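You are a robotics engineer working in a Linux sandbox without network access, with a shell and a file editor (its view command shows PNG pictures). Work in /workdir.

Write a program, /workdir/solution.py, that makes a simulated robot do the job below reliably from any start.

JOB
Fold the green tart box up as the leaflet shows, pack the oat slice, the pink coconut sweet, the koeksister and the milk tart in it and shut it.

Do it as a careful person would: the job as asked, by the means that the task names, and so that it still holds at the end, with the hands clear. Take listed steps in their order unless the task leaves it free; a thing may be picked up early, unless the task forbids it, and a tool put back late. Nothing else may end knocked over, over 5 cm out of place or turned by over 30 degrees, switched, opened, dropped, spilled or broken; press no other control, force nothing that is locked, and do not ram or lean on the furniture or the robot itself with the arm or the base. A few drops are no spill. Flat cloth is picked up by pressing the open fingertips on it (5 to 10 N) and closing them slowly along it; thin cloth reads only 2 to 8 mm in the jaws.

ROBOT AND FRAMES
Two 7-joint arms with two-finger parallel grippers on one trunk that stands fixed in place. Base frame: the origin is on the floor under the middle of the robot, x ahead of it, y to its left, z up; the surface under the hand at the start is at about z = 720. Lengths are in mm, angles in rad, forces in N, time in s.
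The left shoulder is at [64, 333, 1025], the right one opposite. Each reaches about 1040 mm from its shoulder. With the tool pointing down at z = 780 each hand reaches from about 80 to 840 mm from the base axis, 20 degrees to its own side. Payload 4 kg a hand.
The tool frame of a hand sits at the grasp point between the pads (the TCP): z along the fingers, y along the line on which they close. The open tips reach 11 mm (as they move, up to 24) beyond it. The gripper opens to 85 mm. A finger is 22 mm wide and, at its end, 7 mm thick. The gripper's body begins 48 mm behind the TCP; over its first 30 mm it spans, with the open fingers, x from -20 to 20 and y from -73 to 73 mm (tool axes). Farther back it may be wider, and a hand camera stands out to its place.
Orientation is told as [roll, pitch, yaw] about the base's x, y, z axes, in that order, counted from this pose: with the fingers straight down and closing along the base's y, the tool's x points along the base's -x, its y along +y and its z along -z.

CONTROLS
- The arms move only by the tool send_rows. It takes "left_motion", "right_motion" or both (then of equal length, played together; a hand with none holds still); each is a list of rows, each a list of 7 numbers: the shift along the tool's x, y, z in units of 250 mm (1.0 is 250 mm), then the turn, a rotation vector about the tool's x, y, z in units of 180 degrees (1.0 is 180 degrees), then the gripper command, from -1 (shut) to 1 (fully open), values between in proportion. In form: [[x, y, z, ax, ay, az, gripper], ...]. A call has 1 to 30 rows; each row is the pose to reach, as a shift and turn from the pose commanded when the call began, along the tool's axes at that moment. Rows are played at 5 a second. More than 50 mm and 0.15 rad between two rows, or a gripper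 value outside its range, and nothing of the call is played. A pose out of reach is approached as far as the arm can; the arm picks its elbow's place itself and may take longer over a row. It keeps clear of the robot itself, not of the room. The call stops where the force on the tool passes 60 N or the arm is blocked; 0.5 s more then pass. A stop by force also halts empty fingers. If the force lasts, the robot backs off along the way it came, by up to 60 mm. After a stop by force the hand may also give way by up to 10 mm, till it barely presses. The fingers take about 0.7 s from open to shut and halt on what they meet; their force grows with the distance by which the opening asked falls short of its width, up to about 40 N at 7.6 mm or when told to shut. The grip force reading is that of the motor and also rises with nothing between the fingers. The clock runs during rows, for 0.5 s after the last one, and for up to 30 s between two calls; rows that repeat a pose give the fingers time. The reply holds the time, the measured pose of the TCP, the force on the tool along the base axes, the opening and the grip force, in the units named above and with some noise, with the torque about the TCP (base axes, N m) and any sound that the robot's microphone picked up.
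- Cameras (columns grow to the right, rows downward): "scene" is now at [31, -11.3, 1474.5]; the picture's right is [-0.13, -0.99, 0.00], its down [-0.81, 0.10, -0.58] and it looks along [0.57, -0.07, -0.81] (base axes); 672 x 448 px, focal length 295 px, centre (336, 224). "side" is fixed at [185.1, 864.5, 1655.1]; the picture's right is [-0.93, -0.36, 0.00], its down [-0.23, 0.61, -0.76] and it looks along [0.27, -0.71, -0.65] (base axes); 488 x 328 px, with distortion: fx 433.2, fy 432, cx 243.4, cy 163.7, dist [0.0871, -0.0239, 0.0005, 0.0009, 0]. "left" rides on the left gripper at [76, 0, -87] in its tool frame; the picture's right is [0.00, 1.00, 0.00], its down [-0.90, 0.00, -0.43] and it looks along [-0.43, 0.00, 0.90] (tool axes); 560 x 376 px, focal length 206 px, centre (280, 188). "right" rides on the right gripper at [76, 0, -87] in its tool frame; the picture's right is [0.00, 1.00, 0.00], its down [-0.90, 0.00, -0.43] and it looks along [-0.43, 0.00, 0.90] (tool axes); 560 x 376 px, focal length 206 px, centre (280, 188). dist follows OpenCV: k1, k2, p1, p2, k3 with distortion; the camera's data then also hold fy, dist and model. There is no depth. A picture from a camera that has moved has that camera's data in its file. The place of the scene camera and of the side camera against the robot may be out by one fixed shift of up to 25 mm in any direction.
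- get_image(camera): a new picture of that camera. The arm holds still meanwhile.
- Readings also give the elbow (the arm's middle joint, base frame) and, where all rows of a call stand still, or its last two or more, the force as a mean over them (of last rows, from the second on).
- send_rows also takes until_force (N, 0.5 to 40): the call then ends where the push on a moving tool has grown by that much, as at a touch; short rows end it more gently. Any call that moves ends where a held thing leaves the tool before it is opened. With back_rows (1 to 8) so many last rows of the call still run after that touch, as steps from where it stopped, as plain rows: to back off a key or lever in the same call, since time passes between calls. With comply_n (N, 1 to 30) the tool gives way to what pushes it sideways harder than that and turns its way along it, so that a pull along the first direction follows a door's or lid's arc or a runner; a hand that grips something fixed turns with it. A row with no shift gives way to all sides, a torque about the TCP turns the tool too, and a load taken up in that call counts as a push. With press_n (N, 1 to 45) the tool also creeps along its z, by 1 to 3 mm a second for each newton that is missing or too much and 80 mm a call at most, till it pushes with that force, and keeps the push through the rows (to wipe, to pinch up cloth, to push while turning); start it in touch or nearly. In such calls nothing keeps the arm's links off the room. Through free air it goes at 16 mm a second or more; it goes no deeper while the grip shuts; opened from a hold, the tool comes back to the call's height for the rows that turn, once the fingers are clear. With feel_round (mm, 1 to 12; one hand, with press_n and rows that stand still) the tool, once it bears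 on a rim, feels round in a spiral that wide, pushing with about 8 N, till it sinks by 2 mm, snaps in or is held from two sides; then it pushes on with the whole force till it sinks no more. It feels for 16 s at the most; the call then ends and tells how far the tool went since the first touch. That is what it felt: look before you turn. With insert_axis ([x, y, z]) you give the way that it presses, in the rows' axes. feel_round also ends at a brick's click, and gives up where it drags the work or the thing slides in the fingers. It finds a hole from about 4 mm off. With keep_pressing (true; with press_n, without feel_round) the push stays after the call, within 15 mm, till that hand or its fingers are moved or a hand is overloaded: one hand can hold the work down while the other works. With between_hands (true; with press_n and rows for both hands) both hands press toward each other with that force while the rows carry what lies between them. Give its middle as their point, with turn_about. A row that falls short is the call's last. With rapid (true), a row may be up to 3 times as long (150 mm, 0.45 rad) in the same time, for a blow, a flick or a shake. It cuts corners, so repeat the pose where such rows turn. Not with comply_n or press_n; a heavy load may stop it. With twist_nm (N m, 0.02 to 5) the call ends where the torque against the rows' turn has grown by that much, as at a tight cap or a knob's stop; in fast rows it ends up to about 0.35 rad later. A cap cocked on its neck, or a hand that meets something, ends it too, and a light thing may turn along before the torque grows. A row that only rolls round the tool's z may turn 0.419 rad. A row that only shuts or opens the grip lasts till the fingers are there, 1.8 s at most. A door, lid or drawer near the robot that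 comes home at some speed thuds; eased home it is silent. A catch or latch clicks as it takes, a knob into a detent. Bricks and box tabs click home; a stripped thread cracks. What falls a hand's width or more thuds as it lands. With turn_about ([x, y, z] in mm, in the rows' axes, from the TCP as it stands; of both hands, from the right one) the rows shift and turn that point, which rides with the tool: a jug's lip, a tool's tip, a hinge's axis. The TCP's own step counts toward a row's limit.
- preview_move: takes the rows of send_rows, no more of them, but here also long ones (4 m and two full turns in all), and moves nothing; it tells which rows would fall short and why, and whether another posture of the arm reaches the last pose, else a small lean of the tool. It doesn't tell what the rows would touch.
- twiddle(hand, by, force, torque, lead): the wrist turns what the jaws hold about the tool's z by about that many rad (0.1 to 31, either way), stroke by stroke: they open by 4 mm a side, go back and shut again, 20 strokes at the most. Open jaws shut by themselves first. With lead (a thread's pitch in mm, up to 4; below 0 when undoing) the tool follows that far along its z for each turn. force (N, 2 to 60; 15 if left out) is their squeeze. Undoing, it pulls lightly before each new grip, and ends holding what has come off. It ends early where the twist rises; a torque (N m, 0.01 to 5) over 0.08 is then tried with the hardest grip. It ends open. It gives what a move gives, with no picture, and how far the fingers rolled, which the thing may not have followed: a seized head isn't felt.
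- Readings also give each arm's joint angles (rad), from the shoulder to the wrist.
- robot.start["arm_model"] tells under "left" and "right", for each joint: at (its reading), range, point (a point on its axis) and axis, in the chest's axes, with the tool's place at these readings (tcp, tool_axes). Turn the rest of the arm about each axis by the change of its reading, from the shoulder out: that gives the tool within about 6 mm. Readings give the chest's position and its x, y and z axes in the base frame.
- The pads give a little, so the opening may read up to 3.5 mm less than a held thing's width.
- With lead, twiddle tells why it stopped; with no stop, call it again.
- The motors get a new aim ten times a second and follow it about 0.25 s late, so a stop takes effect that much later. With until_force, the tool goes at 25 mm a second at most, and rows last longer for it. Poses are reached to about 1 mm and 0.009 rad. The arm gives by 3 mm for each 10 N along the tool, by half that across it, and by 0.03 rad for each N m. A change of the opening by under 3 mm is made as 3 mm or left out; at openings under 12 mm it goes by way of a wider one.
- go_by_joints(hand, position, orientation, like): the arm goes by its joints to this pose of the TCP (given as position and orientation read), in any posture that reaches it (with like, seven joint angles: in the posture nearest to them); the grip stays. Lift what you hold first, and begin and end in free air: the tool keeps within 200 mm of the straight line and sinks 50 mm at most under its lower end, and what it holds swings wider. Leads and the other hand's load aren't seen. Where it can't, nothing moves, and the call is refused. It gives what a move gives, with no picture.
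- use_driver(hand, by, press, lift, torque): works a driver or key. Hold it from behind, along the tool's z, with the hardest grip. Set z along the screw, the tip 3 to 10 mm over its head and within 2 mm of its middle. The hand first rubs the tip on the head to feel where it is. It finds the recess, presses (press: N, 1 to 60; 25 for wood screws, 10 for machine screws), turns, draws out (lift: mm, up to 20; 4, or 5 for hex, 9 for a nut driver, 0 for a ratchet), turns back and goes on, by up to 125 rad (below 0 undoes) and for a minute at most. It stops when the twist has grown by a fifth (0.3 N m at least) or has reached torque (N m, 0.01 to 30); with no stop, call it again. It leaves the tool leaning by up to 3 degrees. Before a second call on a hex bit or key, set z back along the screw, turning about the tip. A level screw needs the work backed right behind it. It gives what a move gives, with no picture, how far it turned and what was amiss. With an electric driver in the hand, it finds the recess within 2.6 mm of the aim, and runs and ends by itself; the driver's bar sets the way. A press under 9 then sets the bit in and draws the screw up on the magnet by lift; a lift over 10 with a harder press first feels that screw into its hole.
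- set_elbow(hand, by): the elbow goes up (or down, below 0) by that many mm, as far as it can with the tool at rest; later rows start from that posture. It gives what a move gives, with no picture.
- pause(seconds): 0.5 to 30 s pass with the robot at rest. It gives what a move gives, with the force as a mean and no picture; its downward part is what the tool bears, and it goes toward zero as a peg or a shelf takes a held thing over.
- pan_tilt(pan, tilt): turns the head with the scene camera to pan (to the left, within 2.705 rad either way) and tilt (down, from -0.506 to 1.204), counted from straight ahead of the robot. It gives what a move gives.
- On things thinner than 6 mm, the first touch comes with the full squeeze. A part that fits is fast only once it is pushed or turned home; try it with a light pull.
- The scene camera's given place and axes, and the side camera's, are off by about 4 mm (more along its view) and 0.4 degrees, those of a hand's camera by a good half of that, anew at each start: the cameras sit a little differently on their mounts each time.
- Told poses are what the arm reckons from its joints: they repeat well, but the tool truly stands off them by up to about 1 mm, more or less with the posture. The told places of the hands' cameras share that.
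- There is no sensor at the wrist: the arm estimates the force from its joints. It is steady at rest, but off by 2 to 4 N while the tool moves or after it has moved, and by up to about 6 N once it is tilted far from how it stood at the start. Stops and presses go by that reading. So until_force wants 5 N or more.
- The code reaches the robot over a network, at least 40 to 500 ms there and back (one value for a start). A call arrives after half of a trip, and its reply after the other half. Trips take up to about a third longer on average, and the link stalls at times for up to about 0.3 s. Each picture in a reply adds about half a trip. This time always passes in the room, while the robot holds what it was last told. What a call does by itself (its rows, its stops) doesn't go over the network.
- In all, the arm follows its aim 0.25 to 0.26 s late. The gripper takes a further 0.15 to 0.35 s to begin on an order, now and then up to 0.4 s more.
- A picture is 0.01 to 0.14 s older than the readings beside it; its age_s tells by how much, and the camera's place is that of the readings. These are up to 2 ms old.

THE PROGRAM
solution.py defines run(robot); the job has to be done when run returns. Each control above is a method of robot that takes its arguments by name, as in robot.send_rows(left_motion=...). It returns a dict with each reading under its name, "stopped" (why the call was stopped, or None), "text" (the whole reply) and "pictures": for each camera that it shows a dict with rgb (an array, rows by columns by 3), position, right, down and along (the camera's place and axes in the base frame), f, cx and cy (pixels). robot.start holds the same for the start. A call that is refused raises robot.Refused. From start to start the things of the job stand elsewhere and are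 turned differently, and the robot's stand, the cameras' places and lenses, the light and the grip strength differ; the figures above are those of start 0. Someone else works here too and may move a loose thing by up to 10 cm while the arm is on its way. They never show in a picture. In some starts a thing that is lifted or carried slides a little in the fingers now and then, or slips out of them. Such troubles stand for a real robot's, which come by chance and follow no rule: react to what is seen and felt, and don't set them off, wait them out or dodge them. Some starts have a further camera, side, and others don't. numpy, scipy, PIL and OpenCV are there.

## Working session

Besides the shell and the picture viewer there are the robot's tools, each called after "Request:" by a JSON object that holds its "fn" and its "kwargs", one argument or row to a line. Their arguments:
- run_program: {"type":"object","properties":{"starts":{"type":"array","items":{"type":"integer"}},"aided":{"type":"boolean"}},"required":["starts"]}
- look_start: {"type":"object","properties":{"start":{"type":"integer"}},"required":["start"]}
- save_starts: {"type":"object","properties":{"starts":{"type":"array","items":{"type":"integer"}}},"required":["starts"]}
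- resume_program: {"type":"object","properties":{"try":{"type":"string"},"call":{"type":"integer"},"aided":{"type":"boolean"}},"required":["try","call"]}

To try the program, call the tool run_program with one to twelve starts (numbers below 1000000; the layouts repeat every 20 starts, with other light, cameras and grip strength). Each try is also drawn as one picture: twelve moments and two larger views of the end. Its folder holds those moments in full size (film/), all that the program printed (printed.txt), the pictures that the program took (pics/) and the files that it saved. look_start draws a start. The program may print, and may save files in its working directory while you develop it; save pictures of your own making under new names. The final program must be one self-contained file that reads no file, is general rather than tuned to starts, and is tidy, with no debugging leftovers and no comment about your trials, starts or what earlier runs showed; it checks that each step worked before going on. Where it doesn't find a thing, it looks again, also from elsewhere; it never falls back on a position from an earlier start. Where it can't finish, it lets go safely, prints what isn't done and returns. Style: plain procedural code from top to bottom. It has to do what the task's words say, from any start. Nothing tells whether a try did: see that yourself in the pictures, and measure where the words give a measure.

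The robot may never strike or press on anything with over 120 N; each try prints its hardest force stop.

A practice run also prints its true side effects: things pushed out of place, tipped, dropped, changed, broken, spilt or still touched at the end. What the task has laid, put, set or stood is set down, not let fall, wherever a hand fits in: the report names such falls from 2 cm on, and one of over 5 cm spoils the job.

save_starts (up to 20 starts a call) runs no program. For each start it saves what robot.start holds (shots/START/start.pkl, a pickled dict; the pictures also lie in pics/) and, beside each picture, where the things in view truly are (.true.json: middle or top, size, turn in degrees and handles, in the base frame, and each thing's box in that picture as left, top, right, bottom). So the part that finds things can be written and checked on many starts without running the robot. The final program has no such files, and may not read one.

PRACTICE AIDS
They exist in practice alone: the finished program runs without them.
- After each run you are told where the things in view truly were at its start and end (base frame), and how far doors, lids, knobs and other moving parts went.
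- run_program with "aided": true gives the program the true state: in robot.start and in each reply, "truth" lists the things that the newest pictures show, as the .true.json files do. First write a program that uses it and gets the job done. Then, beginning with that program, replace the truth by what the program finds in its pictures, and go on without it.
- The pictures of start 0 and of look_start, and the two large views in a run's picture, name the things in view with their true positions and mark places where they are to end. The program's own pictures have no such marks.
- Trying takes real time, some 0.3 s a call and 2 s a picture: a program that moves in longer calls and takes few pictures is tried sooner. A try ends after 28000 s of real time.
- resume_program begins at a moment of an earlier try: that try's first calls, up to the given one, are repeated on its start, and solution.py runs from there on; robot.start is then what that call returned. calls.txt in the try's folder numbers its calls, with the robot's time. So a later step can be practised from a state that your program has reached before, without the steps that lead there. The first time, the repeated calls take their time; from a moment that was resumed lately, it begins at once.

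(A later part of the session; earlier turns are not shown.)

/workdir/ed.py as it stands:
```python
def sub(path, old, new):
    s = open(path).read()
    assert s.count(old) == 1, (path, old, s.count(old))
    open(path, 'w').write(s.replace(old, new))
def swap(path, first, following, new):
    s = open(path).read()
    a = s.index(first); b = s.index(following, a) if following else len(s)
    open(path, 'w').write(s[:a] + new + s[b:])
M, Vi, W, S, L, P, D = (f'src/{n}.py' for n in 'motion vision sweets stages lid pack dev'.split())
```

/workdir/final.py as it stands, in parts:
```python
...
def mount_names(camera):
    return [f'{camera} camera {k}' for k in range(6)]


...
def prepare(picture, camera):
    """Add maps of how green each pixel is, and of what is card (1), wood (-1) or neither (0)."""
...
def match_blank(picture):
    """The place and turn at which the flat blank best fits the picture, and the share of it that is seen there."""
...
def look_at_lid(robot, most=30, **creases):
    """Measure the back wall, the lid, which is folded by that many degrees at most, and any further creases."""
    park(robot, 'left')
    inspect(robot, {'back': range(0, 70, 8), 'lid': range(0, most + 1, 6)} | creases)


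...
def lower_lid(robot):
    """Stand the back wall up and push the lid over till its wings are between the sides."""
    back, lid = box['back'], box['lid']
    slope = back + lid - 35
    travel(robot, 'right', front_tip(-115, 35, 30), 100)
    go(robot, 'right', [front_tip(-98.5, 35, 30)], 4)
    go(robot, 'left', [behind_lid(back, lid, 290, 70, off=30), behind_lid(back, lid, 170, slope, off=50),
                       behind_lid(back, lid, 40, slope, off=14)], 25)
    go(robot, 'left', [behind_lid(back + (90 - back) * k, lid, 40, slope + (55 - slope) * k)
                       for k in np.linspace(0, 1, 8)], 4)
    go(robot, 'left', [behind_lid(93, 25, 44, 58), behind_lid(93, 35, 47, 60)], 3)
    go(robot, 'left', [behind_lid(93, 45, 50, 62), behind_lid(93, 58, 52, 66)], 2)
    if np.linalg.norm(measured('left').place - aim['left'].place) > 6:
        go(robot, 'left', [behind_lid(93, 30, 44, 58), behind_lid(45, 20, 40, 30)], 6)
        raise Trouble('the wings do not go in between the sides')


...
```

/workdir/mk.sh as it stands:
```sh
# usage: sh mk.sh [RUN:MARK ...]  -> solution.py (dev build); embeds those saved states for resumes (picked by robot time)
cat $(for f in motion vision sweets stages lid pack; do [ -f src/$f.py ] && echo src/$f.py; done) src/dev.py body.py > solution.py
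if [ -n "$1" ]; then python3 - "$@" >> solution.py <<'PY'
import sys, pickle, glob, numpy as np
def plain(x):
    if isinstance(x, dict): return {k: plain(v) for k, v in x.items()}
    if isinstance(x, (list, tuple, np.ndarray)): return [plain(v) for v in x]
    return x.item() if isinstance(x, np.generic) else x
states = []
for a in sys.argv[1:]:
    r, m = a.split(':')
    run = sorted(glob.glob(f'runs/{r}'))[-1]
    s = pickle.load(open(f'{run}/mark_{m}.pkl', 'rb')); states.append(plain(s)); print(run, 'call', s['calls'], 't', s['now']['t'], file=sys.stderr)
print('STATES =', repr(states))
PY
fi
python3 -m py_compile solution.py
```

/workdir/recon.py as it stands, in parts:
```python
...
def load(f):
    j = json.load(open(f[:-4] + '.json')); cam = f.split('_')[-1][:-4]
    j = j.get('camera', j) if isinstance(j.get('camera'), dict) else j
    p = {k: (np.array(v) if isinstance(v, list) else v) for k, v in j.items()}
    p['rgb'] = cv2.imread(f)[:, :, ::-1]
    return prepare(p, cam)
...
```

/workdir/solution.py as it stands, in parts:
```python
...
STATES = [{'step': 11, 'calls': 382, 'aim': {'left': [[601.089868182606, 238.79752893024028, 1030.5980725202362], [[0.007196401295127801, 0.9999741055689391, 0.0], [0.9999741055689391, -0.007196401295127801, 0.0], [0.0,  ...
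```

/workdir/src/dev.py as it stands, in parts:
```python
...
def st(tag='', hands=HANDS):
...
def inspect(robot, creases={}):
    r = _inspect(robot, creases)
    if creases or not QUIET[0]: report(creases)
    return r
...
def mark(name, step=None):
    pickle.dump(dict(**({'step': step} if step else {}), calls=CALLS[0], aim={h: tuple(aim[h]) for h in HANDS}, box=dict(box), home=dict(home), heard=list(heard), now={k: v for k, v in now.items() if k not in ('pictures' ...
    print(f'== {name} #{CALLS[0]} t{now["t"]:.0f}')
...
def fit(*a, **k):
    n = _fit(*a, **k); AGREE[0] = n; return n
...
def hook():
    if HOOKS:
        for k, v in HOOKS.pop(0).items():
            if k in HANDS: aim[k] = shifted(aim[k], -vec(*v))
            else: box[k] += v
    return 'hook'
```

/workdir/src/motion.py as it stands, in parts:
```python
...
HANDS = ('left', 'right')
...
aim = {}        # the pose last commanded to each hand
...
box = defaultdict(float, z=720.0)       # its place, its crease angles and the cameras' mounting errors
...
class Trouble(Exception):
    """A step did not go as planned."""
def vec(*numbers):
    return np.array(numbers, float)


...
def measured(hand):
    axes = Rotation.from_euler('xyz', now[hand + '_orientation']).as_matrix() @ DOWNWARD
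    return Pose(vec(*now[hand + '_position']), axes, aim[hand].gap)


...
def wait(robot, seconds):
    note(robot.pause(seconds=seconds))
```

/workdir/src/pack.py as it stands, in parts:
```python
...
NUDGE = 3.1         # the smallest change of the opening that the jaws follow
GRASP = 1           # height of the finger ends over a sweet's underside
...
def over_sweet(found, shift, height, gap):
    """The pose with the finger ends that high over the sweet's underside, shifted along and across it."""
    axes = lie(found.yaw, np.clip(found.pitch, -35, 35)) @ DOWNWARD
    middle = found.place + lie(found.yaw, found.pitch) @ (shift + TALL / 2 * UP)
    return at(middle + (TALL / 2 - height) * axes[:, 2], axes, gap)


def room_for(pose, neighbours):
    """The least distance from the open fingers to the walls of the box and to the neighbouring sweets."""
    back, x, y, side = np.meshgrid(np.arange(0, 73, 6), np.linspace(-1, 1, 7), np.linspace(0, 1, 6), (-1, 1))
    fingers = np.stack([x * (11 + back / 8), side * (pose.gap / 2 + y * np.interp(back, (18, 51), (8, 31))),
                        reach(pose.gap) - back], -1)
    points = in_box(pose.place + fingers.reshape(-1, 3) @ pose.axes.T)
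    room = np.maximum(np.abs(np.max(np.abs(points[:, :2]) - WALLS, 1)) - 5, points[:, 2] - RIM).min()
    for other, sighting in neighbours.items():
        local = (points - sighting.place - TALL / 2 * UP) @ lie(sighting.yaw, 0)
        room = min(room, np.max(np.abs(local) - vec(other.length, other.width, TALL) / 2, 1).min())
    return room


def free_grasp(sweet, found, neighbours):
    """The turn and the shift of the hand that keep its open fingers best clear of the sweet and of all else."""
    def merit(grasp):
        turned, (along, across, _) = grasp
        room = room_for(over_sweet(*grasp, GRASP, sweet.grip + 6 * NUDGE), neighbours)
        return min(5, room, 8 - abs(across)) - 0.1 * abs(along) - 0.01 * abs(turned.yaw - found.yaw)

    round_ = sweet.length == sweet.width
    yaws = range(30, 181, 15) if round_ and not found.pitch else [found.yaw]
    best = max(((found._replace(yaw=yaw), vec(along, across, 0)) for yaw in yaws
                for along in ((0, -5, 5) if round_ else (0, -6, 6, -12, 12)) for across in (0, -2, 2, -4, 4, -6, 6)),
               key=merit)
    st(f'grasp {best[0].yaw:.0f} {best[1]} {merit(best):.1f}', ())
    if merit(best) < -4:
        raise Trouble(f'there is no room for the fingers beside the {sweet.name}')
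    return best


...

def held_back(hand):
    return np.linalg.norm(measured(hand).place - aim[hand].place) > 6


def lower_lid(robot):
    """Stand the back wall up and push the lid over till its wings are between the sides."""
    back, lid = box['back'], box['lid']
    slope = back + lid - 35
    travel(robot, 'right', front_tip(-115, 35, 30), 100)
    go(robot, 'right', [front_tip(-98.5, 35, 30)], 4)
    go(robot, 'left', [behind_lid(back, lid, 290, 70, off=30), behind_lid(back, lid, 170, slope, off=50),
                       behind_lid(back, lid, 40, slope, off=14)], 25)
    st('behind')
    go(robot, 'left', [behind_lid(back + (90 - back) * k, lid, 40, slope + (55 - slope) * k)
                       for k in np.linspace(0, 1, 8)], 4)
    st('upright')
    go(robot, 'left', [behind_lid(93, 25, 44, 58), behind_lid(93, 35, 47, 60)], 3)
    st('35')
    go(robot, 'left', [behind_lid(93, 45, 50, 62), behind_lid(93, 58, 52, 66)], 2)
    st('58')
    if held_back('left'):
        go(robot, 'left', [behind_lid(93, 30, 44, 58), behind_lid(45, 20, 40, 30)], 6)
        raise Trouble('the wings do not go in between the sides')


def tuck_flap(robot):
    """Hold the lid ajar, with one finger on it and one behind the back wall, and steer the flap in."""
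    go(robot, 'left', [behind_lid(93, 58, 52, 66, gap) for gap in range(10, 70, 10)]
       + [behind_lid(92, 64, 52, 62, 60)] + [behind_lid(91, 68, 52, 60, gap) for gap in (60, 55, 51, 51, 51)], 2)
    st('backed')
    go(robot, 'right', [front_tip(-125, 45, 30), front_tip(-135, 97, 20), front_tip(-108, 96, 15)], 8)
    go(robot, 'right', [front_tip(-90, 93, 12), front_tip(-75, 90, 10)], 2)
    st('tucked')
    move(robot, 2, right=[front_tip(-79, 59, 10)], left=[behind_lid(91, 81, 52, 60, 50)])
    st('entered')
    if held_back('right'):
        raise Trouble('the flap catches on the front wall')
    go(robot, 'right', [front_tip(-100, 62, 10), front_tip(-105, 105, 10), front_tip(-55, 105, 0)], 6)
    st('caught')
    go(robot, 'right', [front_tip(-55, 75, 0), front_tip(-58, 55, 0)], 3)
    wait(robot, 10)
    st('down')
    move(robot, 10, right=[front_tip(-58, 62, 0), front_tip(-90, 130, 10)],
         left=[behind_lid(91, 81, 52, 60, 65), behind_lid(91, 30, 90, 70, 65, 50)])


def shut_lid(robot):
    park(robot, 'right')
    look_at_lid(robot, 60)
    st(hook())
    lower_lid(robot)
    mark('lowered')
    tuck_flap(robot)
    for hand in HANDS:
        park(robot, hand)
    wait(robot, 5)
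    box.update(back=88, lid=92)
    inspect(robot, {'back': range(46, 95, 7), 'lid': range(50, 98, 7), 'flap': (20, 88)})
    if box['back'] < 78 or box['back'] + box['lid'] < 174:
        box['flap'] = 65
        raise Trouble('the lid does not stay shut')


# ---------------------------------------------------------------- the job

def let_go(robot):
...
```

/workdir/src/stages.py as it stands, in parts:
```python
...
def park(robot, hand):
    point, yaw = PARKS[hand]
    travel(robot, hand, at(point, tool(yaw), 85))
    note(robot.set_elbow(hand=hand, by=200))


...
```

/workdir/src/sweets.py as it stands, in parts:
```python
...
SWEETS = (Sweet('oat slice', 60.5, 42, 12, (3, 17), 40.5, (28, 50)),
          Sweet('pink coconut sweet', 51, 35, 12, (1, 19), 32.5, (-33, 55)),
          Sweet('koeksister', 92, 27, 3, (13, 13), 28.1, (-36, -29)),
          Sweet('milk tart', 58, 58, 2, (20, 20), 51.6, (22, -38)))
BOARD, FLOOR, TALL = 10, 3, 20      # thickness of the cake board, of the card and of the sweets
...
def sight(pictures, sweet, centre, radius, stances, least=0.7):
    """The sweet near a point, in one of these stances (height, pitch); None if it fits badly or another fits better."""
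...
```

```bash
cd /workdir; python3 - <<'PY'
from ed import *
sub(P,'''def held_back(hand):
    return np.linalg.norm(measured(hand).place - aim[hand].place) > 6


''','')
sub(P,"    if held_back('left'):\n","    if np.linalg.norm(measured('left').place - aim['left'].place) > 6:\n")
sub(P,'''    back, lid = box['back'], box['lid']
    slope = back + lid - 35
''','''    back, lid = min(box['back'], 50), min(box['lid'], 55)
    slope = back + lid - 35
''')
sub(P,'''    st('tucked')
''','''    st('tucked')
    box.update(back=87, lid=73, flap=105)
    inspect(robot, {'lid': range(61, 90, 4), 'flap': (66, 105)})
    if box['back'] + box['lid'] > 165:
        box.update(back=50, lid=50, flap=65)
        raise Trouble('the lid is too low for the flap to clear the front wall')
''')
sub(P,'''    if held_back('right'):
        raise Trouble('the flap catches on the front wall')
''','')
swap(P,"def shut_lid","# ---------------------------------------------------------------- the job",'''def shut_lid(robot):
    park(robot, 'right')
    look_at_lid(robot, 60)
    st(hook())
    if box['back'] + box['lid'] < 160:
        lower_lid(robot)
        mark('lowered')
        tuck_flap(robot)
        for hand in HANDS:
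            park(robot, hand)
        wait(robot, 5)
    box.update(back=88, lid=92)
    inspect(robot, {'back': range(46, 95, 7), 'lid': range(50, 98, 7), 'flap': (20, 88)})
    if box['back'] < 78 or box['back'] + box['lid'] < 174:
        box['flap'] = 65
        raise Trouble('the lid does not stay shut')


''')
PY
echo "HOOKS = [dict(left=(0,0,-4.5))]" > body.py; sh mk.sh 087_start106:s11 087_start109:s11
```

```text
runs/087_start106 call 382 t 972.2
runs/087_start109 call 391 t 1022.6
```

Request:
{"fn": "resume_program", "kwargs": {
  "try": "087_start106",
  "call": 382,
  "aided": true
}}

```text
start 106: the program ran to its end; ended at 1161 s after 86 calls; force stops 0; side effects: none; picture: runs/094_start106/film.png
truly, at the start (base frame, mm): green tart box middle [600.0, -29.0, 721.0], turned 0.0 degrees; oat slice middle [556.0, -327.0, 739.0], turned -96.0 degrees; green tart box inside top [600.0, -27.0, 723.0], turned 0.0 degrees; pink coconut sweet middle [490.0, -326.0, 740.0], turned -84.0 degrees; koeksister middle [620.0, -328.0, 740.0], turned -87.0 degrees; milk tart middle [690.0, -330.0, 740.0], turned -91.0 degrees; cake board middle [592.0, -328.0, 725.0], turned -91.0 degrees; green tart box inner wall middle [600.0, -208.0, 721.0], turned to 0.0 degrees (shut 90.0, open 0.0); green tart box wall top middle [600.0, -180.0, 721.0], turned to -0.0 degrees (shut 90.0, open 0.0); green tart box left side middle [483.0, -29.0, 721.0], turned to 0.0 degrees (shut 90.0, open 0.0); green tart box left front ear middle [483.0, -151.0, 721.0], turned to -0.0 degrees (shut 90.0, open 0.0); green tart box left back ear middle [483.0, 93.0, 721.0], turned to 0.0 degrees (shut 90.0, open 0.0); green tart box front wall middle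 [600.0, -151.0, 721.0], turned to -0.0 degrees (shut 90.0, open 0.0); green tart box left lid wing middle [493.0, 214.0, 721.0], turned to 0.0 degrees (shut 90.0, open 0.0); green tart box back wall middle [600.0, 93.0, 721.0], turned to -0.0 degrees (shut 90.0, open 0.0); green tart box right front ear middle [717.0, -151.0, 721.0], turned to -0.0 degrees (shut 90.0, open 0.0)
truly, at the end (base frame, mm): green tart box middle [598.0, -19.0, 721.0], turned 0.0 degrees; oat slice middle [627.0, 32.0, 732.0], turned -91.0 degrees; green tart box inside top [598.0, -17.0, 723.0], turned 0.0 degrees; pink coconut sweet middle [566.0, 38.0, 733.0], turned -90.0 degrees; koeksister middle [562.0, -47.0, 733.0], turned -91.0 degrees; milk tart middle [621.0, -57.0, 733.0], turned -92.0 degrees; green tart box wall top middle [598.0, -112.0, 773.0], turned to 89.9 degrees (shut 90.0, open 0.0); green tart box front wall middle [598.0, -115.0, 747.0], turned to 89.5 degrees (shut 90.0, open 0.0); green tart box inner wall middle [598.0, -108.0, 747.0], turned to 89.3 degrees (shut 90.0, open 0.0); green tart box lid flap middle [599.0, 59.0, 949.0], turned to 59.4 degrees (shut 90.0, open 0.0); cake board middle [592.0, -328.0, 725.0], turned -91.0 degrees; green tart box lid middle [599.0, 95.0, 851.0], turned to 48.8 degrees (shut 90.0, open 0.0); green tart box right lid wing middle [686.0, 73.0, 851.0], turned to 89.6 degrees (shut 90.0, open 0.0); green tart box left lid wing middle [512.0, 75.0, 851.0], turned to 89.4 degrees (shut 90.0, open 0.0); green tart box left side middle [507.0, -18.0, 747.0], turned to 91.1 degrees (shut 90.0, open 0.0); green tart box right side middle [690.0, -19.0, 747.0], turned to 89.6 degrees (shut 90.0, open 0.0)
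truly, parts that move: green tart box inner wall turns from 90 (shut) to 0 (open) degrees: 0 at the start, 0 to 89.3 on the way, 89.3 at the end; green tart box wall top turns from 90 (shut) to 0 (open) degrees: -0 at the start, -0 to 90 on the way, 89.9 at the end; green tart box left side turns from 90 (shut) to 0 (open) degrees: 0 at the start, 0 to 91.1 on the way, 91.1 at the end; green tart box left front ear turns from 90 (shut) to 0 (open) degrees: -0 at the start, -0 to -0 on the way, -0 at the end; green tart box left back ear turns from 90 (shut) to 0 (open) degrees: 0 at the start, 0 to 90.1 on the way, 88.1 at the end; green tart box front wall turns from 90 (shut) to 0 (open) degrees: -0 at the start, -0 to 89.9 on the way, 89.5 at the end; green tart box left lid wing turns from 90 (shut) to 0 (open) degrees: 0 at the start, 0 to 89.6 on the way, 89.4 at the end; green tart box back wall turns from 90 (shut) to 0 (open) degrees: -0 at the start, -0 to 90.5 on the way, 51.5 at the end
Setback: the lid is too low for the flap to clear the front wall.
Setback: the wings do not go in between the sides.
Setback: the wings do not go in between the sides.
Not done: shut the lid.
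```

```bash
cd /workdir; cut -c1-160 $(ls -d runs/09* | tail -1)/log.txt | head -50
```

```text
#389 seen n285 599.1,-30.8,-0.4 (598,-30,0) bw 43(nan) l 13(16)
#389 hook l=16 lf=66 llw=90 ls=91 rlw=90 rs=90 B598,-30,0
#393 behind | l 0,174,49 F1,2,0 | r -1,-105,30 F-2,-2,1 bw=41 l=16 llw=90 ls=91 rlw=90 B598,-28,0
#394 upright | l -0,97,82 F2,4,-2 | r -0,-105,30 F-1,-2,1 bw=87 l=21 llw=90 ls=91 rlw=90 B598,-28,0
#395 35 | l -0,75,82 F1,7,0 | r -0,-106,30 F-2,-5,1 bw=90 l=42 llw=90 ls=91 rlw=90 B598,-29,0
#396 58 | l 0,58,72 F2,6,2 | r -0,-106,30 F-2,-4,1 bw=90 l=67 lf=66 llw=90 rlw=90 B598,-29,0
== lowered #396 t1004
#397 backed | l -0,79,51 F2,3,-0 w51.1 | r -0,-105,30 F-2,-2,0 bw=90 l=78 lf=66 llw=90 rlw=90 B598,-28,0
#399 tucked | l -0,78,50 F2,2,-2 w50.7 | r 0,-83,89 F-0,-1,2 bw=90 l=79 lf=66 llw=90 rlw=90 B598,-28,0
#402 seen n224 600.9,-28.2,-1.0 (598,-28,0) l 81(79) lf 62(66)
Setback: the lid is too low for the flap to clear the front wall.
#402 at trouble | l -3,76,50 F2,2,-2 w50.7 | r -1,-86,89 F-0,-1,2 bw=90 l=79 lf=66 llw=90 ls=91 rlw=90 rs=90 B598,-28,0
#421 seen n261 599.2,-29.2,-0.5 (598,-28,0) bw 47(nan) l 48(47)
#421 hook l=47 lf=59 llw=90 ls=91 rlw=90 rs=90 B598,-28,0
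#425 behind | l -0,152,71 F2,2,-0 | r -0,-105,30 F-2,-1,0 bw=48 l=47 llw=90 rlw=90 rs=90 B598,-26,0
#426 upright | l -1,76,71 F2,4,-1 | r -0,-106,30 F-3,-2,1 bw=87 l=62 lf=59 llw=90 rlw=90 B598,-27,0
#427 35 | l -1,74,82 F2,4,-1 | r -0,-105,30 F-3,-2,0 bw=82 l=60 lf=59 llw=90 rlw=90 B598,-26,0
#428 58 | l -0,58,71 F1,4,1 | r -0,-105,30 F-2,-1,0 bw=87 l=73 lf=59 llw=90 rlw=90 B598,-26,0
Setback: the wings do not go in between the sides.
#429 at trouble | l -1,157,61 F2,1,0 | r -0,-105,30 F-2,-1,0 bw=52 l=49 llw=90 rlw=90 rs=90 B598,-26,0
#448 seen n256 599.1,-24.9,-0.7 (598,-23,-1) bw 52(nan) l 48(49)
#448 hook l=49 lf=59 llw=90 ls=91 rlw=90 rs=90 B598,-23,-1
#452 behind | l -0,147,73 F2,2,0 | r 0,-105,30 F-1,-1,-0 bw=51 l=49 llw=90 rlw=90 rs=90 B598,-22,-1
#453 upright | l -0,76,71 F2,5,-1 | r 0,-105,30 F-1,-2,-0 bw=87 l=63 lf=59 llw=89 rlw=90 B598,-22,-1
#454 35 | l -0,74,82 F1,4,0 | r 0,-105,30 F-1,-2,0 bw=82 l=60 lf=59 llw=89 rlw=90 B598,-22,-1
#455 58 | l 0,58,71 F2,3,2 | r 0,-105,30 F-1,-2,0 bw=87 l=74 lf=59 llw=89 rlw=90 B598,-22,-1
Setback: the wings do not go in between the sides.
#456 at trouble | l -0,157,61 F2,0,-1 | r 0,-105,30 F-1,-1,0 bw=52 l=49 llw=89 rlw=90 rs=90 B598,-22,-1
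== s12 #468 t1161
Not done: shut the lid.
```

```bash
cd /workdir; python3 - <<'PY'
import pickle,glob,numpy as np
print([round(float(np.linalg.norm(np.array(s['now']['left_position'])-s['aim']['left'][0])),1) for s in (pickle.load(open(f,'rb')) for f in sorted(glob.glob('runs/08[58]*/mark_lowered.pkl')+glob.glob('runs/068*/mark_lowered.pkl')))])
PY
: > body.py; sh mk.sh 087_start106:s11 087_start109:s11; ls runs/087_start103/pics | grep png | sed -n '48,90p' | tr '\n' ' '; cat pp.py
```

```text
[0.3, 0.8, 1.2, 0.1, 0.9, 1.6, 0.7, 1.1, 0.5, 1.1, 1.2, 0.8, 1.4, 0.9, 0.4, 1.3, 0.3, 1.2, 1.2, 1.0]
225_scene.png 226_left.png 227_right.png 232_scene.png 233_left.png 234_right.png 251_scene.png 252_left.png 253_right.png 263_scene.png 264_left.png 265_right.png 275_scene.png 276_left.png 277_right.png 286_scene.png 287_left.png 288_right.png 302_scene.png 303_left.png 304_right.png 309_scene.png 310_left.png 311_right.png 313_right.png 315_right.png 320_right.png 322_right.png 324_right.png 329_right.png 333_right.png 335_right.png 341_right.png 345_right.png 347_right.png 352_right.png 356_right.png 358_right.png 363_right.png 368_right.png 370_right.png 375_right.png 394_scene.png import sys,cv2,numpy as np
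# usage: pp.py cols scale run:name[:crop] ...
cols=int(sys.argv[1]); sc=float(sys.argv[2]); ims=[]
for a in sys.argv[3:]:
    r,n,*c=a.split(':'); im=cv2.imread(f'runs/{r}/pics/{n}.png')
    if c: x0,y0,x1,y1=map(int,c[0].split(',')); im=im[y0:y1,x0:x1]
    s=sc*(2 if c and 'scene' in n else 1)
    im=cv2.resize(im,None,fx=s,fy=s,interpolation=cv2.INTER_CUBIC if s>1 else cv2.INTER_AREA)
    cv2.putText(im,f'{r[-3:]} {n}',(4,14),0,0.5,(0,255,255),1); ims.append(im)
H=max(i.shape[0] for i in ims);W=max(i.shape[1] for i in ims)
out=np.zeros((H*((len(ims)+cols-1)//cols),W*cols,3),np.uint8)
for k,im in enumerate(ims): out[k//cols*H:k//cols*H+im.shape[0],k%cols*W:k%cols*W+im.shape[1]]=im
cv2.imwrite('v/m.png',out)runs/087_start106 call 382 t 972.2
runs/087_start109 call 391 t 1022.6
```

Request:
{"fn": "resume_program", "kwargs": {
  "try": "087_start106",
  "call": 382,
  "aided": true
}}

```text
start 106: the program ran to its end; ended at 1068 s after 35 calls; force stops 0; side effects: none; picture: runs/095_start106/film.png
truly, at the start (base frame, mm): green tart box middle [600.0, -29.0, 721.0], turned 0.0 degrees; oat slice middle [556.0, -327.0, 739.0], turned -96.0 degrees; green tart box inside top [600.0, -27.0, 723.0], turned 0.0 degrees; pink coconut sweet middle [490.0, -326.0, 740.0], turned -84.0 degrees; koeksister middle [620.0, -328.0, 740.0], turned -87.0 degrees; milk tart middle [690.0, -330.0, 740.0], turned -91.0 degrees; cake board middle [592.0, -328.0, 725.0], turned -91.0 degrees; green tart box inner wall middle [600.0, -208.0, 721.0], turned to 0.0 degrees (shut 90.0, open 0.0); green tart box wall top middle [600.0, -180.0, 721.0], turned to -0.0 degrees (shut 90.0, open 0.0); green tart box left side middle [483.0, -29.0, 721.0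], turned to 0.0 degrees (shut 90.0, open 0.0); green tart box left front ear middle [483.0, -151.0, 721.0], turned to -0.0 degrees (shut 90.0, open 0.0); green tart box left back ear middle [483.0, 93.0, 721.0], turned to 0.0 degrees (shut 90.0, open 0.0); green tart box front wall middle [600.0, -151.0, 721.0], turned to -0.0 degrees (shut 90.0, open 0.0); green tart box left lid wing middle [493.0, 214.0, 721.0], turned to 0.0 degrees (shut 90.0, open 0.0); green tart box back wall middle [600.0, 93.0, 721.0], turned to -0.0 degrees (shut 90.0, open 0.0); green tart box right front ear middle [717.0, -151.0, 721.0], turned to -0.0 degrees (shut 90.0, open 0.0)
truly, at the end (base frame, mm): green tart box middle [600.0, -34.0, 721.0], turned -1.0 degrees; koeksister middle [563.0, -61.0, 733.0], turned -91.0 degrees; milk tart middle [623.0, -71.0, 733.0], turned -92.0 degrees; green tart box wall top middle [598.0, -127.0, 773.0], turned to 90.0 degrees (shut 90.0, open 0.0); green tart box front wall middle [598.0, -130.0, 747.0], turned to 89.4 degrees (shut 90.0, open 0.0); green tart box lid flap middle [599.0, -119.0, 752.0], turned to 87.4 degrees (shut 90.0, open 0.0); green tart box inner wall middle [599.0, -123.0, 747.0], turned to 89.2 degrees (shut 90.0, open 0.0); cake board middle [592.0, -328.0, 725.0], turned -91.0 degrees; green tart box lid middle [600.0, -26.0, 773.0], turned to 92.2 degrees (shut 90.0, open 0.0); green tart box left lid wing middle [513.0, -28.0, 753.0], turned to 89.4 degrees (shut 90.0, open 0.0); green tart box right side middle [692.0, -35.0, 747.0], turned to 89.6 degrees (shut 90.0, open 0.0); green tart box left side middle [509.0, -32.0, 747.0], turned to 91.1 degrees (shut 90.0, open 0.0); green tart box back wall middle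 [602.0, 64.0, 747.0], turned to 87.5 degrees (shut 90.0, open 0.0); green tart box left back ear middle [539.0, 61.0, 746.0], turned to 89.5 degrees (shut 90.0, open 0.0); tart box leaflet middle [901.0, 4.0, 853.0], turned -94.0 degrees
truly, parts that move: green tart box inner wall turns from 90 (shut) to 0 (open) degrees: 0 at the start, 0 to 89.2 on the way, 89.2 at the end; green tart box wall top turns from 90 (shut) to 0 (open) degrees: -0 at the start, -0 to 90 on the way, 90 at the end; green tart box left side turns from 90 (shut) to 0 (open) degrees: 0 at the start, 0 to 91.1 on the way, 91.1 at the end; green tart box left front ear turns from 90 (shut) to 0 (open) degrees: -0 at the start, -0 to -0 on the way, -0 at the end; green tart box left back ear turns from 90 (shut) to 0 (open) degrees: 0 at the start, 0 to 90.1 on the way, 89.5 at the end; green tart box front wall turns from 90 (shut) to 0 (open) degrees: -0 at the start, -0 to 89.5 on the way, 89.4 at the end; green tart box left lid wing turns from 90 (shut) to 0 (open) degrees: 0 at the start, 0 to 89.6 on the way, 89.4 at the end; green tart box back wall turns from 90 (shut) to 0 (open) degrees: -0 at the start, -0 to 90.5 on the way, 87.5 at the end
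The box is folded, packed and shut.
```

```bash
cd /workdir; cut -c1-160 $(ls -d runs/09* | tail -1)/log.txt | tail -11
```

```text
== lowered #397 t1007
#398 backed | l -0,78,56 F1,3,-1 w50.7 | r 0,-105,30 F-2,-1,1 bw=90 l=72 lf=66 llw=90 rlw=90 B599,-28,-1
#400 tucked | l 0,80,56 F0,6,1 w50.7 | r 0,-85,89 F-1,-5,2 bw=88 l=74 lf=106 llw=90 rlw=90 B599,-28,-1
#403 seen n246 601.1,-28.5,-1.1 (599,-28,-1) l 74(74) lf 104(106)
#404 entered | l 0,77,48 F-1,7,6 w51.4 | r 0,-90,58 F1,-5,3 bw=87 l=85 lf=108 llw=89 ls=91 rlw=90 rs=90 B600,-28,-1
#405 caught | l 1,75,47 F1,4,4 w51.1 | r -0,-63,106 F1,-0,1 bw=88 l=85 lf=92 llw=89 ls=91 rlw=90 rs=90 B600,-30,-1
  ! #406 stopped in row 16 (left hand): the held thing left the tool
#408 down | l 0,72,46 F2,3,-2 w50.3 | r -0,-69,55 F-0,-0,1 bw=88 l=92 lf=88 llw=89 ls=91 rlw=90 rs=90 B600,-34,-1
#417 seen n429 600.7,-33.5,-1.2 (600,-34,-1) bw 89(88) l 89(92) lf 24(87)
== s12 #417 t1067
The box is folded, packed and shut.
```

```bash
cd /workdir; python3 pp.py 4 0.7 $(for n in 313 315 320 322 324 329 333 335 341 352 363 375; do echo 087_start103:${n}_right; done); sed -n '311,345p' runs/087_start103/calls.txt | awk '{printf "%s:%s ", $1, substr($4,1,6)}'
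```

```text
311:send_r 312:send_r 313:get_im 314:send_r 315:send_r 316:send_r 317:get_im 318:send_r 319:get_im 320:set_el 321:send_r 322:send_r 323:send_r 324:get_im 325:send_r 326:send_r 327:send_r 328:get_im 329:send_r 330:get_im 331:set_el 332:send_r 333:send_r 334:send_r 335:get_im 336:send_r 337:send_r 338:send_r 339:send_r 340:send_r 341:set_el 342:send_r 343:set_el 344:send_r 345:send_r 
```

View /workdir/v/m.png

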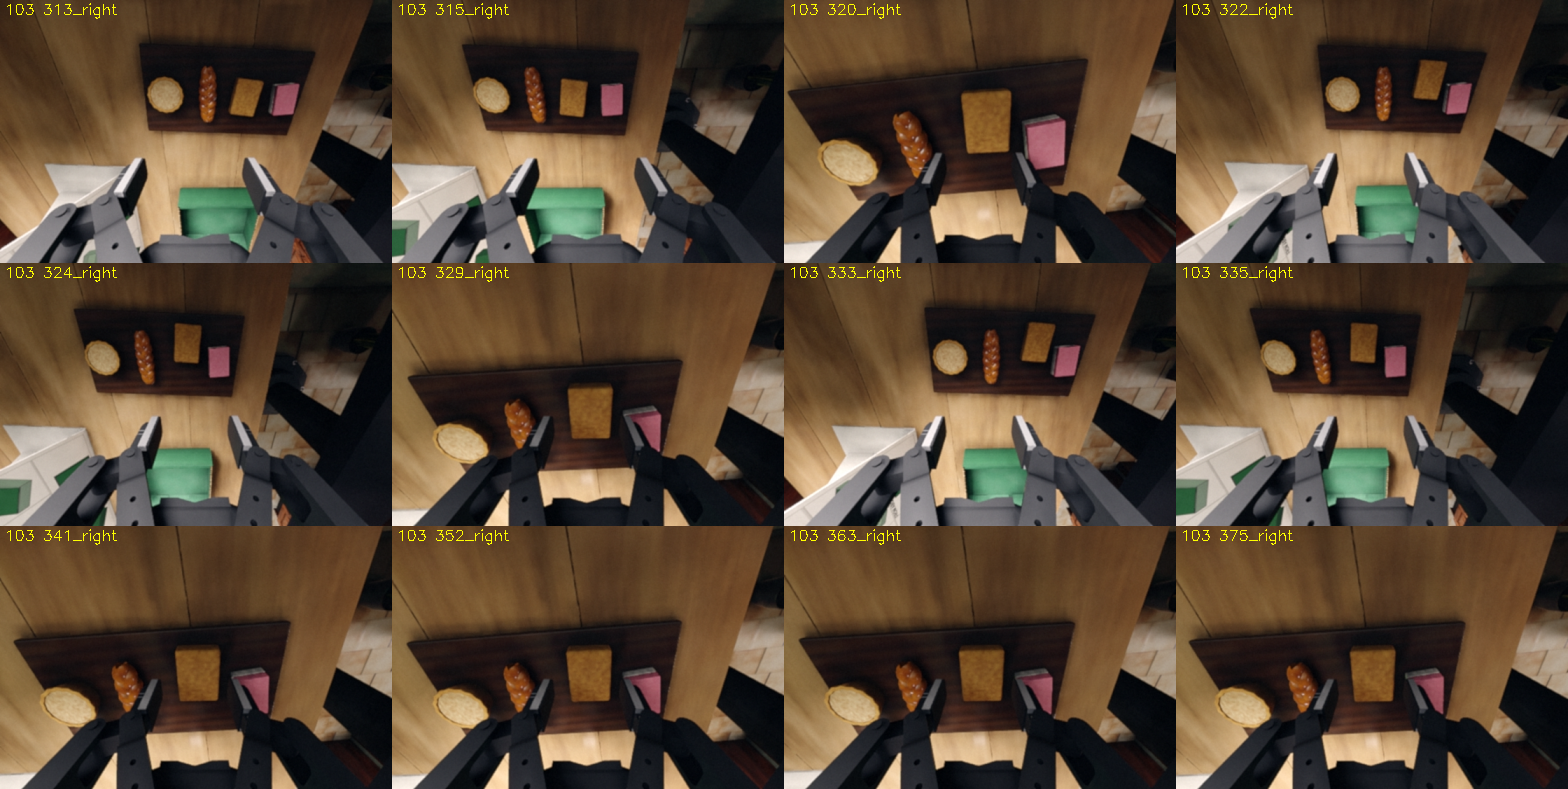

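```bash
cd /workdir; cat > off.py <<'PY'
"""Offline helpers for unlogged runs: exec this, then calibrate(run)."""
import sys, json, glob, pickle, numpy as np, cv2
for f in 'motion vision sweets stages lid pack'.split(): exec(open(f'src/{f}.py').read())
np.set_printoptions(suppress=True, precision=1, linewidth=200)
def st(*a): pass
def seen(tag, sweet, s, rival): print(f'   {sweet.name[:4]} {s.score:.2f}/{rival:.2f} {s.place} y{s.yaw:.0f} p{s.pitch}')
def load(f):
    j = json.load(open(f[:-4] + '.json')); cam = f.split('_')[-1][:-4]
    j = j.get('camera', j) if isinstance(j.get('camera'), dict) else j
    p = {k: (np.array(v) if isinstance(v, list) else v) for k, v in j.items()}
    p['rgb'] = cv2.imread(f)[:, :, ::-1]
    return prepare(p, cam)
def calibrate(run_):
    box.clear(); box['z'] = 720.0
    first = [f for f in sorted(glob.glob(f'runs/{run_}/pics/*.png')) if not f.split('/')[-1].startswith('000')][:7]
    scene, pictures = load(first[0]), [load(f) for f in first[1:]]
    share, x, y, yaw = match_blank(scene); box.update(x=x, y=y, yaw=yaw)
    place = dict(x=30, y=30, yaw=5)
    fit(pictures, place, (30, 16, 8))
    mounts = {name: spread for hand in HANDS for name, spread in zip(mount_names(hand), [0.6] * 3 + [0.05] * 3)}
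    fit(pictures, place | mounts, (8, 4, 2.5))
    fit([scene], dict(zip(mount_names('scene'), [12] * 3 + [0.15] * 3)), (14, 6, 2.5))
PY
python3 - <<'PY'
exec(open('/workdir/off.py').read())
r='087_start103'; calibrate(r)
P=lambda n: load(f'runs/{r}/pics/{n}_right.png')
oat=SWEETS[0]
for a,b,c in ((313,315,320),(322,324,329),(333,335,341),(345,347,352)):
    print(a)
    f=sight([P(a),P(b)],oat,(0,-300),140,[(BOARD,0),(0,0)])
    n=sight([P(c)],oat,f.place,8,[(f.place[2],f.pitch)])
import os
print([x[:3] for x in sorted(os.listdir(f'runs/{r}/pics')) if x.endswith('right.png') and 375<int(x[:3])<425])
PY
```

```text
313
   oat  1.00/0.68 [ -33.8 -326.2   10. ] y81 p0
   oat  0.49/0.60 [ -44.  -329.5   10. ] y92 p0
322
   oat  1.00/0.69 [ -45.8 -354.2   10. ] y84 p0
   oat  1.00/0.66 [ -45. -354.   10.] y85 p0
333
   oat  1.00/0.71 [ -45.8 -354.2   10. ] y84 p0
   oat  1.00/0.68 [ -45.5 -354.5   10. ] y85 p0
345
   oat  1.00/0.71 [ -45.8 -353.8   10. ] y83 p0
   oat  1.00/0.66 [ -45.  -354.5   10. ] y85 p0
['396', '398', '400', '405', '411', '416', '424']
```

```bash
cd /workdir; for a in 333 345 356 367 379; do sed -n "$a,$((a+7))p" runs/087_start103/calls.txt | awk '{printf "%s:%s:%.1f ", $1, substr($4,1,4), $2-p; p=$2}'; echo; done; sed -n "404,420p" runs/087_start103/calls.txt | awk '{printf "%s:%s:%.1f ", $1, substr($4,1,4), $2-p; p=$2}'; echo
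python3 - <<'PY'
exec(open('/workdir/off.py').read())
def st(*a): print('  ',a[0])
r='087_start103'; calibrate(r)
P=lambda n: load(f'runs/{r}/pics/{n}_right.png')
oat=SWEETS[0]
for a,b,c in ((322,324,329),(398,400,405)):
    pics=[P(a),P(b)]
    f=sight(pics,oat,(0,-300),140,[(BOARD,0),(0,0)])
    others = {o: sight(pics, o, f.place, 90, [(BOARD,0),(0,0)]) for o in SWEETS if o != oat}
    g,shift=free_grasp(oat,f,{k:v for k,v in others.items() if v})
    print(room_for(over_sweet(g,shift,GRASP,oat.grip+6*NUDGE),{k:v for k,v in others.items() if v}))
PY
python3 pp.py 3 0.9 087_start103:329_right 087_start103:405_right 087_start103:411_right
```

```text
333:send:767.1 334:send:1.3 335:get_:0.1 336:send:0.9 337:send:2.9 338:send:0.8 339:send:1.8 340:send:2.3 
345:send:782.9 346:send:2.8 347:set_:0.9 348:send:1.8 349:set_:0.9 350:send:0.9 351:set_:0.9 352:send:1.0 
356:get_:793.2 357:send:1.8 358:get_:0.1 359:send:1.4 360:get_:0.2 361:set_:0.9 362:send:6.3 363:send:0.7 
367:send:810.3 368:send:5.4 369:send:1.2 370:send:4.5 371:get_:0.1 372:send:1.0 373:send:4.6 374:send:1.8 
379:send:834.9 380:set_:0.8 381:get_:0.1 382:get_:0.1 383:get_:0.1 384:send:1.8 385:get_:0.1 386:send:1.4 
404:send:875.6 405:set_:0.9 406:send:1.0 407:set_:0.8 408:get_:0.1 409:get_:0.1 410:get_:0.1 411:send:1.8 412:get_:0.1 413:send:1.5 414:get_:0.1 415:set_:0.9 416:send:6.3 417:send:0.7 418:send:1.2 419:get_:0.1 420:send:0.8 
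   oat  1.00/0.69 [ -45.8 -354.2   10. ] y84 p0
   pink 0.99/0.17 [-100.5 -323.5   10. ] y93 p0
   koek 1.00/0.49 [  30.5 -330.5   10. ] y91 p0
   milk 0.69/1.00 [ -46.5 -354.    10. ] y90 p0
   grasp 84 [ 0. -4.  0.] 2.8
2.8248754959045854
   oat  1.00/0.68 [ -46.2 -354.2   10. ] y84 p0
   pink 0.98/0.17 [-104.  -322.5   10. ] y87 p0
   koek 1.00/0.50 [  30.5 -333.    10. ] y91 p0
   milk 0.68/1.00 [ -50.  -354.5   10. ] y90 p0
   grasp 84 [ 0. -2.  0.] 5.0
4.9999999999999964
```

View /workdir/v/m.png

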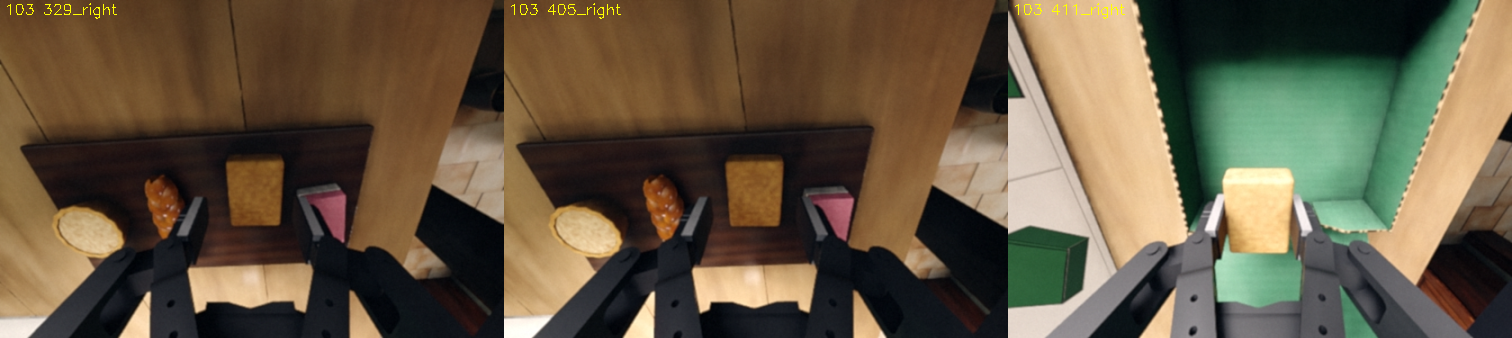

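```bash
cd /workdir; python3 - <<'PY'
from ed import *
sub(P,"(18, 51), (8, 31))","(18, 51), (10, 31))")
sub(P,"if merit(best) < -4:","if merit(best) < -6:")
sub(P,"""    if box['back'] + box['lid'] > 165:
        box.update(back=50, lid=50, flap=65)
        raise Trouble('the lid is too low for the flap to clear the front wall')
""","""    if box['flap'] < 85:
        box.update(back=50, lid=50, flap=65)
        raise Trouble('the flap does not fold in over the front wall')
""")
PY
python3 - <<'PY'
exec(open('/workdir/off.py').read())
def st(*a): print('  ',a[0],end='')
def seen(*a): pass
oat=SWEETS[0]
import os
for n in range(100,110):
    r=f'087_start{n}'; calibrate(r); print(r,end='')
    P=lambda n: load(f'runs/{r}/pics/{n:03d}_right.png')
    sc=[int(x[:3]) for x in sorted(os.listdir(f'runs/{r}/pics')) if x.endswith('scene.png') and int(x[:3])>295]
    rs=[int(x[:3]) for x in sorted(os.listdir(f'runs/{r}/pics')) if x.endswith('right.png')]
    s0=sc[1]; a,b=[x for x in rs if x>s0+2][:2]
    for a,b in [(a,b)]+([(322,324)] if n==103 else []):
        pics=[P(a),P(b)]
        f=sight(pics,oat,(0,-300),140,[(BOARD,0),(0,0)])
        if not f: print(' none',end=''); continue
        others = {o: sight(pics, o, f.place, 90, [(BOARD,0),(0,0)]) for o in SWEETS if o != oat}
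        g,shift=free_grasp(oat,f,{k:v for k,v in others.items() if v})
    print()
PY
```

```text
087_start100   grasp 70 [0. 0. 0.] 5.0
087_start101   grasp 75 [0. 0. 0.] 5.0
087_start102   grasp 82 [0. 0. 0.] 5.0
087_start103   grasp 81 [0. 0. 0.] 5.0   grasp 84 [ 0. -6.  0.] 2.0
087_start104   grasp 77 [0. 0. 0.] 5.0
087_start105   grasp 82 [ 0. -2.  0.] 5.0
087_start106   grasp 84 [0. 0. 0.] 5.0
087_start107   grasp 88 [0. 0. 0.] 5.0
087_start108   grasp 84 [0. 0. 0.] 5.0
087_start109   grasp 89 [ 0. -6.  0.] 2.0
```

```bash
cd /workdir; python3 - <<'PY'
exec(open('/workdir/off.py').read())
oat=SWEETS[0]
import os
for n in (109,105,103):
    r=f'087_start{n}'; calibrate(r); print(r)
    P=lambda n: load(f'runs/{r}/pics/{n:03d}_right.png')
    sc=[int(x[:3]) for x in sorted(os.listdir(f'runs/{r}/pics')) if x.endswith('scene.png') and int(x[:3])>295]
    rs=[int(x[:3]) for x in sorted(os.listdir(f'runs/{r}/pics')) if x.endswith('right.png')]
    s0=sc[1]; a,b=[x for x in rs if x>s0+2][:2]
    if n==103: a,b=322,324
    print(a,b)
    pics=[P(a),P(b)]
    f=sight(pics,oat,(0,-300),140,[(BOARD,0),(0,0)])
    others = {o: sight(pics, o, f.place, 90, [(BOARD,0),(0,0)]) for o in SWEETS if o != oat}
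    nb={k:v for k,v in others.items() if v}
    for along in (0,-6,-12,-18,12): print(along,[round(room_for(over_sweet(f,vec(along,ac,0),GRASP,oat.grip+6*NUDGE),nb),1) for ac in (0,-2,-4,-6)])
PY
grep -o 'oat slice middle [^;]*;\|pink coconut sweet middle [^;]*;' runs/087_start109/*.txt | head
```

```text
087_start109
322 324
   oat  0.82/0.61 [ -42.8 -332.2    0. ] y89 p0
   pink 0.82/0.20 [-106.  -338.5   10. ] y98 p0
   koek 0.82/0.73 [  23.5 -328.     0. ] y98 p0
   milk 0.64/0.78 [  10.  -316.5   10. ] y90 p0
0 [np.float64(1.0), np.float64(1.0), np.float64(1.0), np.float64(3.0)]
-6 [np.float64(0.0), np.float64(1.0), np.float64(1.0), np.float64(2.1)]
-12 [np.float64(-0.9), np.float64(1.0), np.float64(1.0), np.float64(1.1)]
-18 [np.float64(-1.1), np.float64(0.9), np.float64(1.0), np.float64(1.0)]
12 [np.float64(1.0), np.float64(1.0), np.float64(2.9), np.float64(3.8)]
087_start105
314 316
   oat  0.99/0.57 [ -50.2 -320.8   10. ] y82 p0
   pink 0.99/0.25 [-116.5 -316.    10. ] y92 p0
   koek 1.00/0.68 [  13.5 -326.    10. ] y89 p0
   milk 0.54/0.99 [ -46.5 -322.5   10. ] y90 p0
0 [np.float64(5.0), np.float64(5.0), np.float64(5.0), np.float64(3.5)]
-6 [np.float64(5.0), np.float64(5.0), np.float64(5.0), np.float64(4.2)]
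-12 [np.float64(5.0), np.float64(5.0), np.float64(5.0), np.float64(5.0)]
-18 [np.float64(4.4), np.float64(5.0), np.float64(5.0), np.float64(5.0)]
12 [np.float64(5.0), np.float64(5.0), np.float64(4.0), np.float64(2.0)]
087_start103
322 324
   oat  1.00/0.69 [ -45.8 -354.2   10. ] y84 p0
   pink 0.99/0.17 [-100.5 -323.5   10. ] y93 p0
   koek 1.00/0.49 [  30.5 -330.5   10. ] y91 p0
   milk 0.69/1.00 [ -46.5 -354.    10. ] y90 p0
0 [np.float64(-2.3), np.float64(-0.9), np.float64(1.0), np.float64(2.8)]
-6 [np.float64(-2.6), np.float64(-0.7), np.float64(0.7), np.float64(2.6)]
-12 [np.float64(0.7), np.float64(1.0), np.float64(1.3), np.float64(2.5)]
-18 [np.float64(5.2), np.float64(5.6), np.float64(5.9), np.float64(6.2)]
12 [np.float64(-2.3), np.float64(-0.9), np.float64(0.9), np.float64(2.6)]
```

```bash
cd /workdir; ls runs/087_start109/pics | grep png | sed -n '60,100p' | tr '\n' ' '; python3 pp.py 4 0.7 $(ls runs/087_start109/pics | grep right.png | awk -F_ '$1>=318 && $1<=352 {print "087_start109:"$1"_right"}')
```

```text
286_scene.png 287_left.png 288_right.png 297_scene.png 298_left.png 299_right.png 313_scene.png 314_left.png 315_right.png 320_scene.png 321_left.png 322_right.png 324_right.png 326_right.png 331_right.png 337_right.png 343_right.png 348_scene.png 349_left.png 350_right.png 352_right.png 354_right.png 359_right.png 365_right.png 371_right.png 376_scene.png 377_left.png 378_right.png 380_right.png 382_right.png 387_right.png 393_right.png 398_right.png 404_scene.png 405_left.png 406_right.png 408_right.png 410_right.png 415_right.png 421_right.png 426_right.png 
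```

View /workdir/v/m.png

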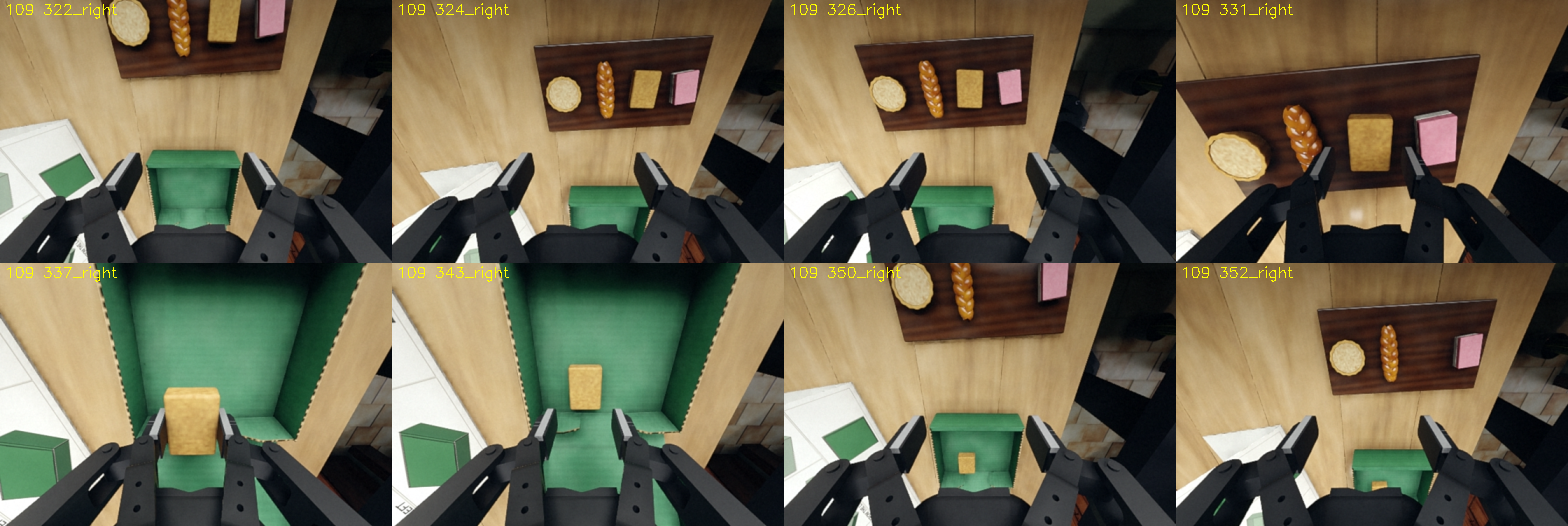

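```bash
cd /workdir; python3 - <<'PY'
from ed import *
sub(P,"    st(hook())\n","")
PY
: > body.py; sh mk.sh; grep -c "^STATES" solution.py
```

```text
0
```

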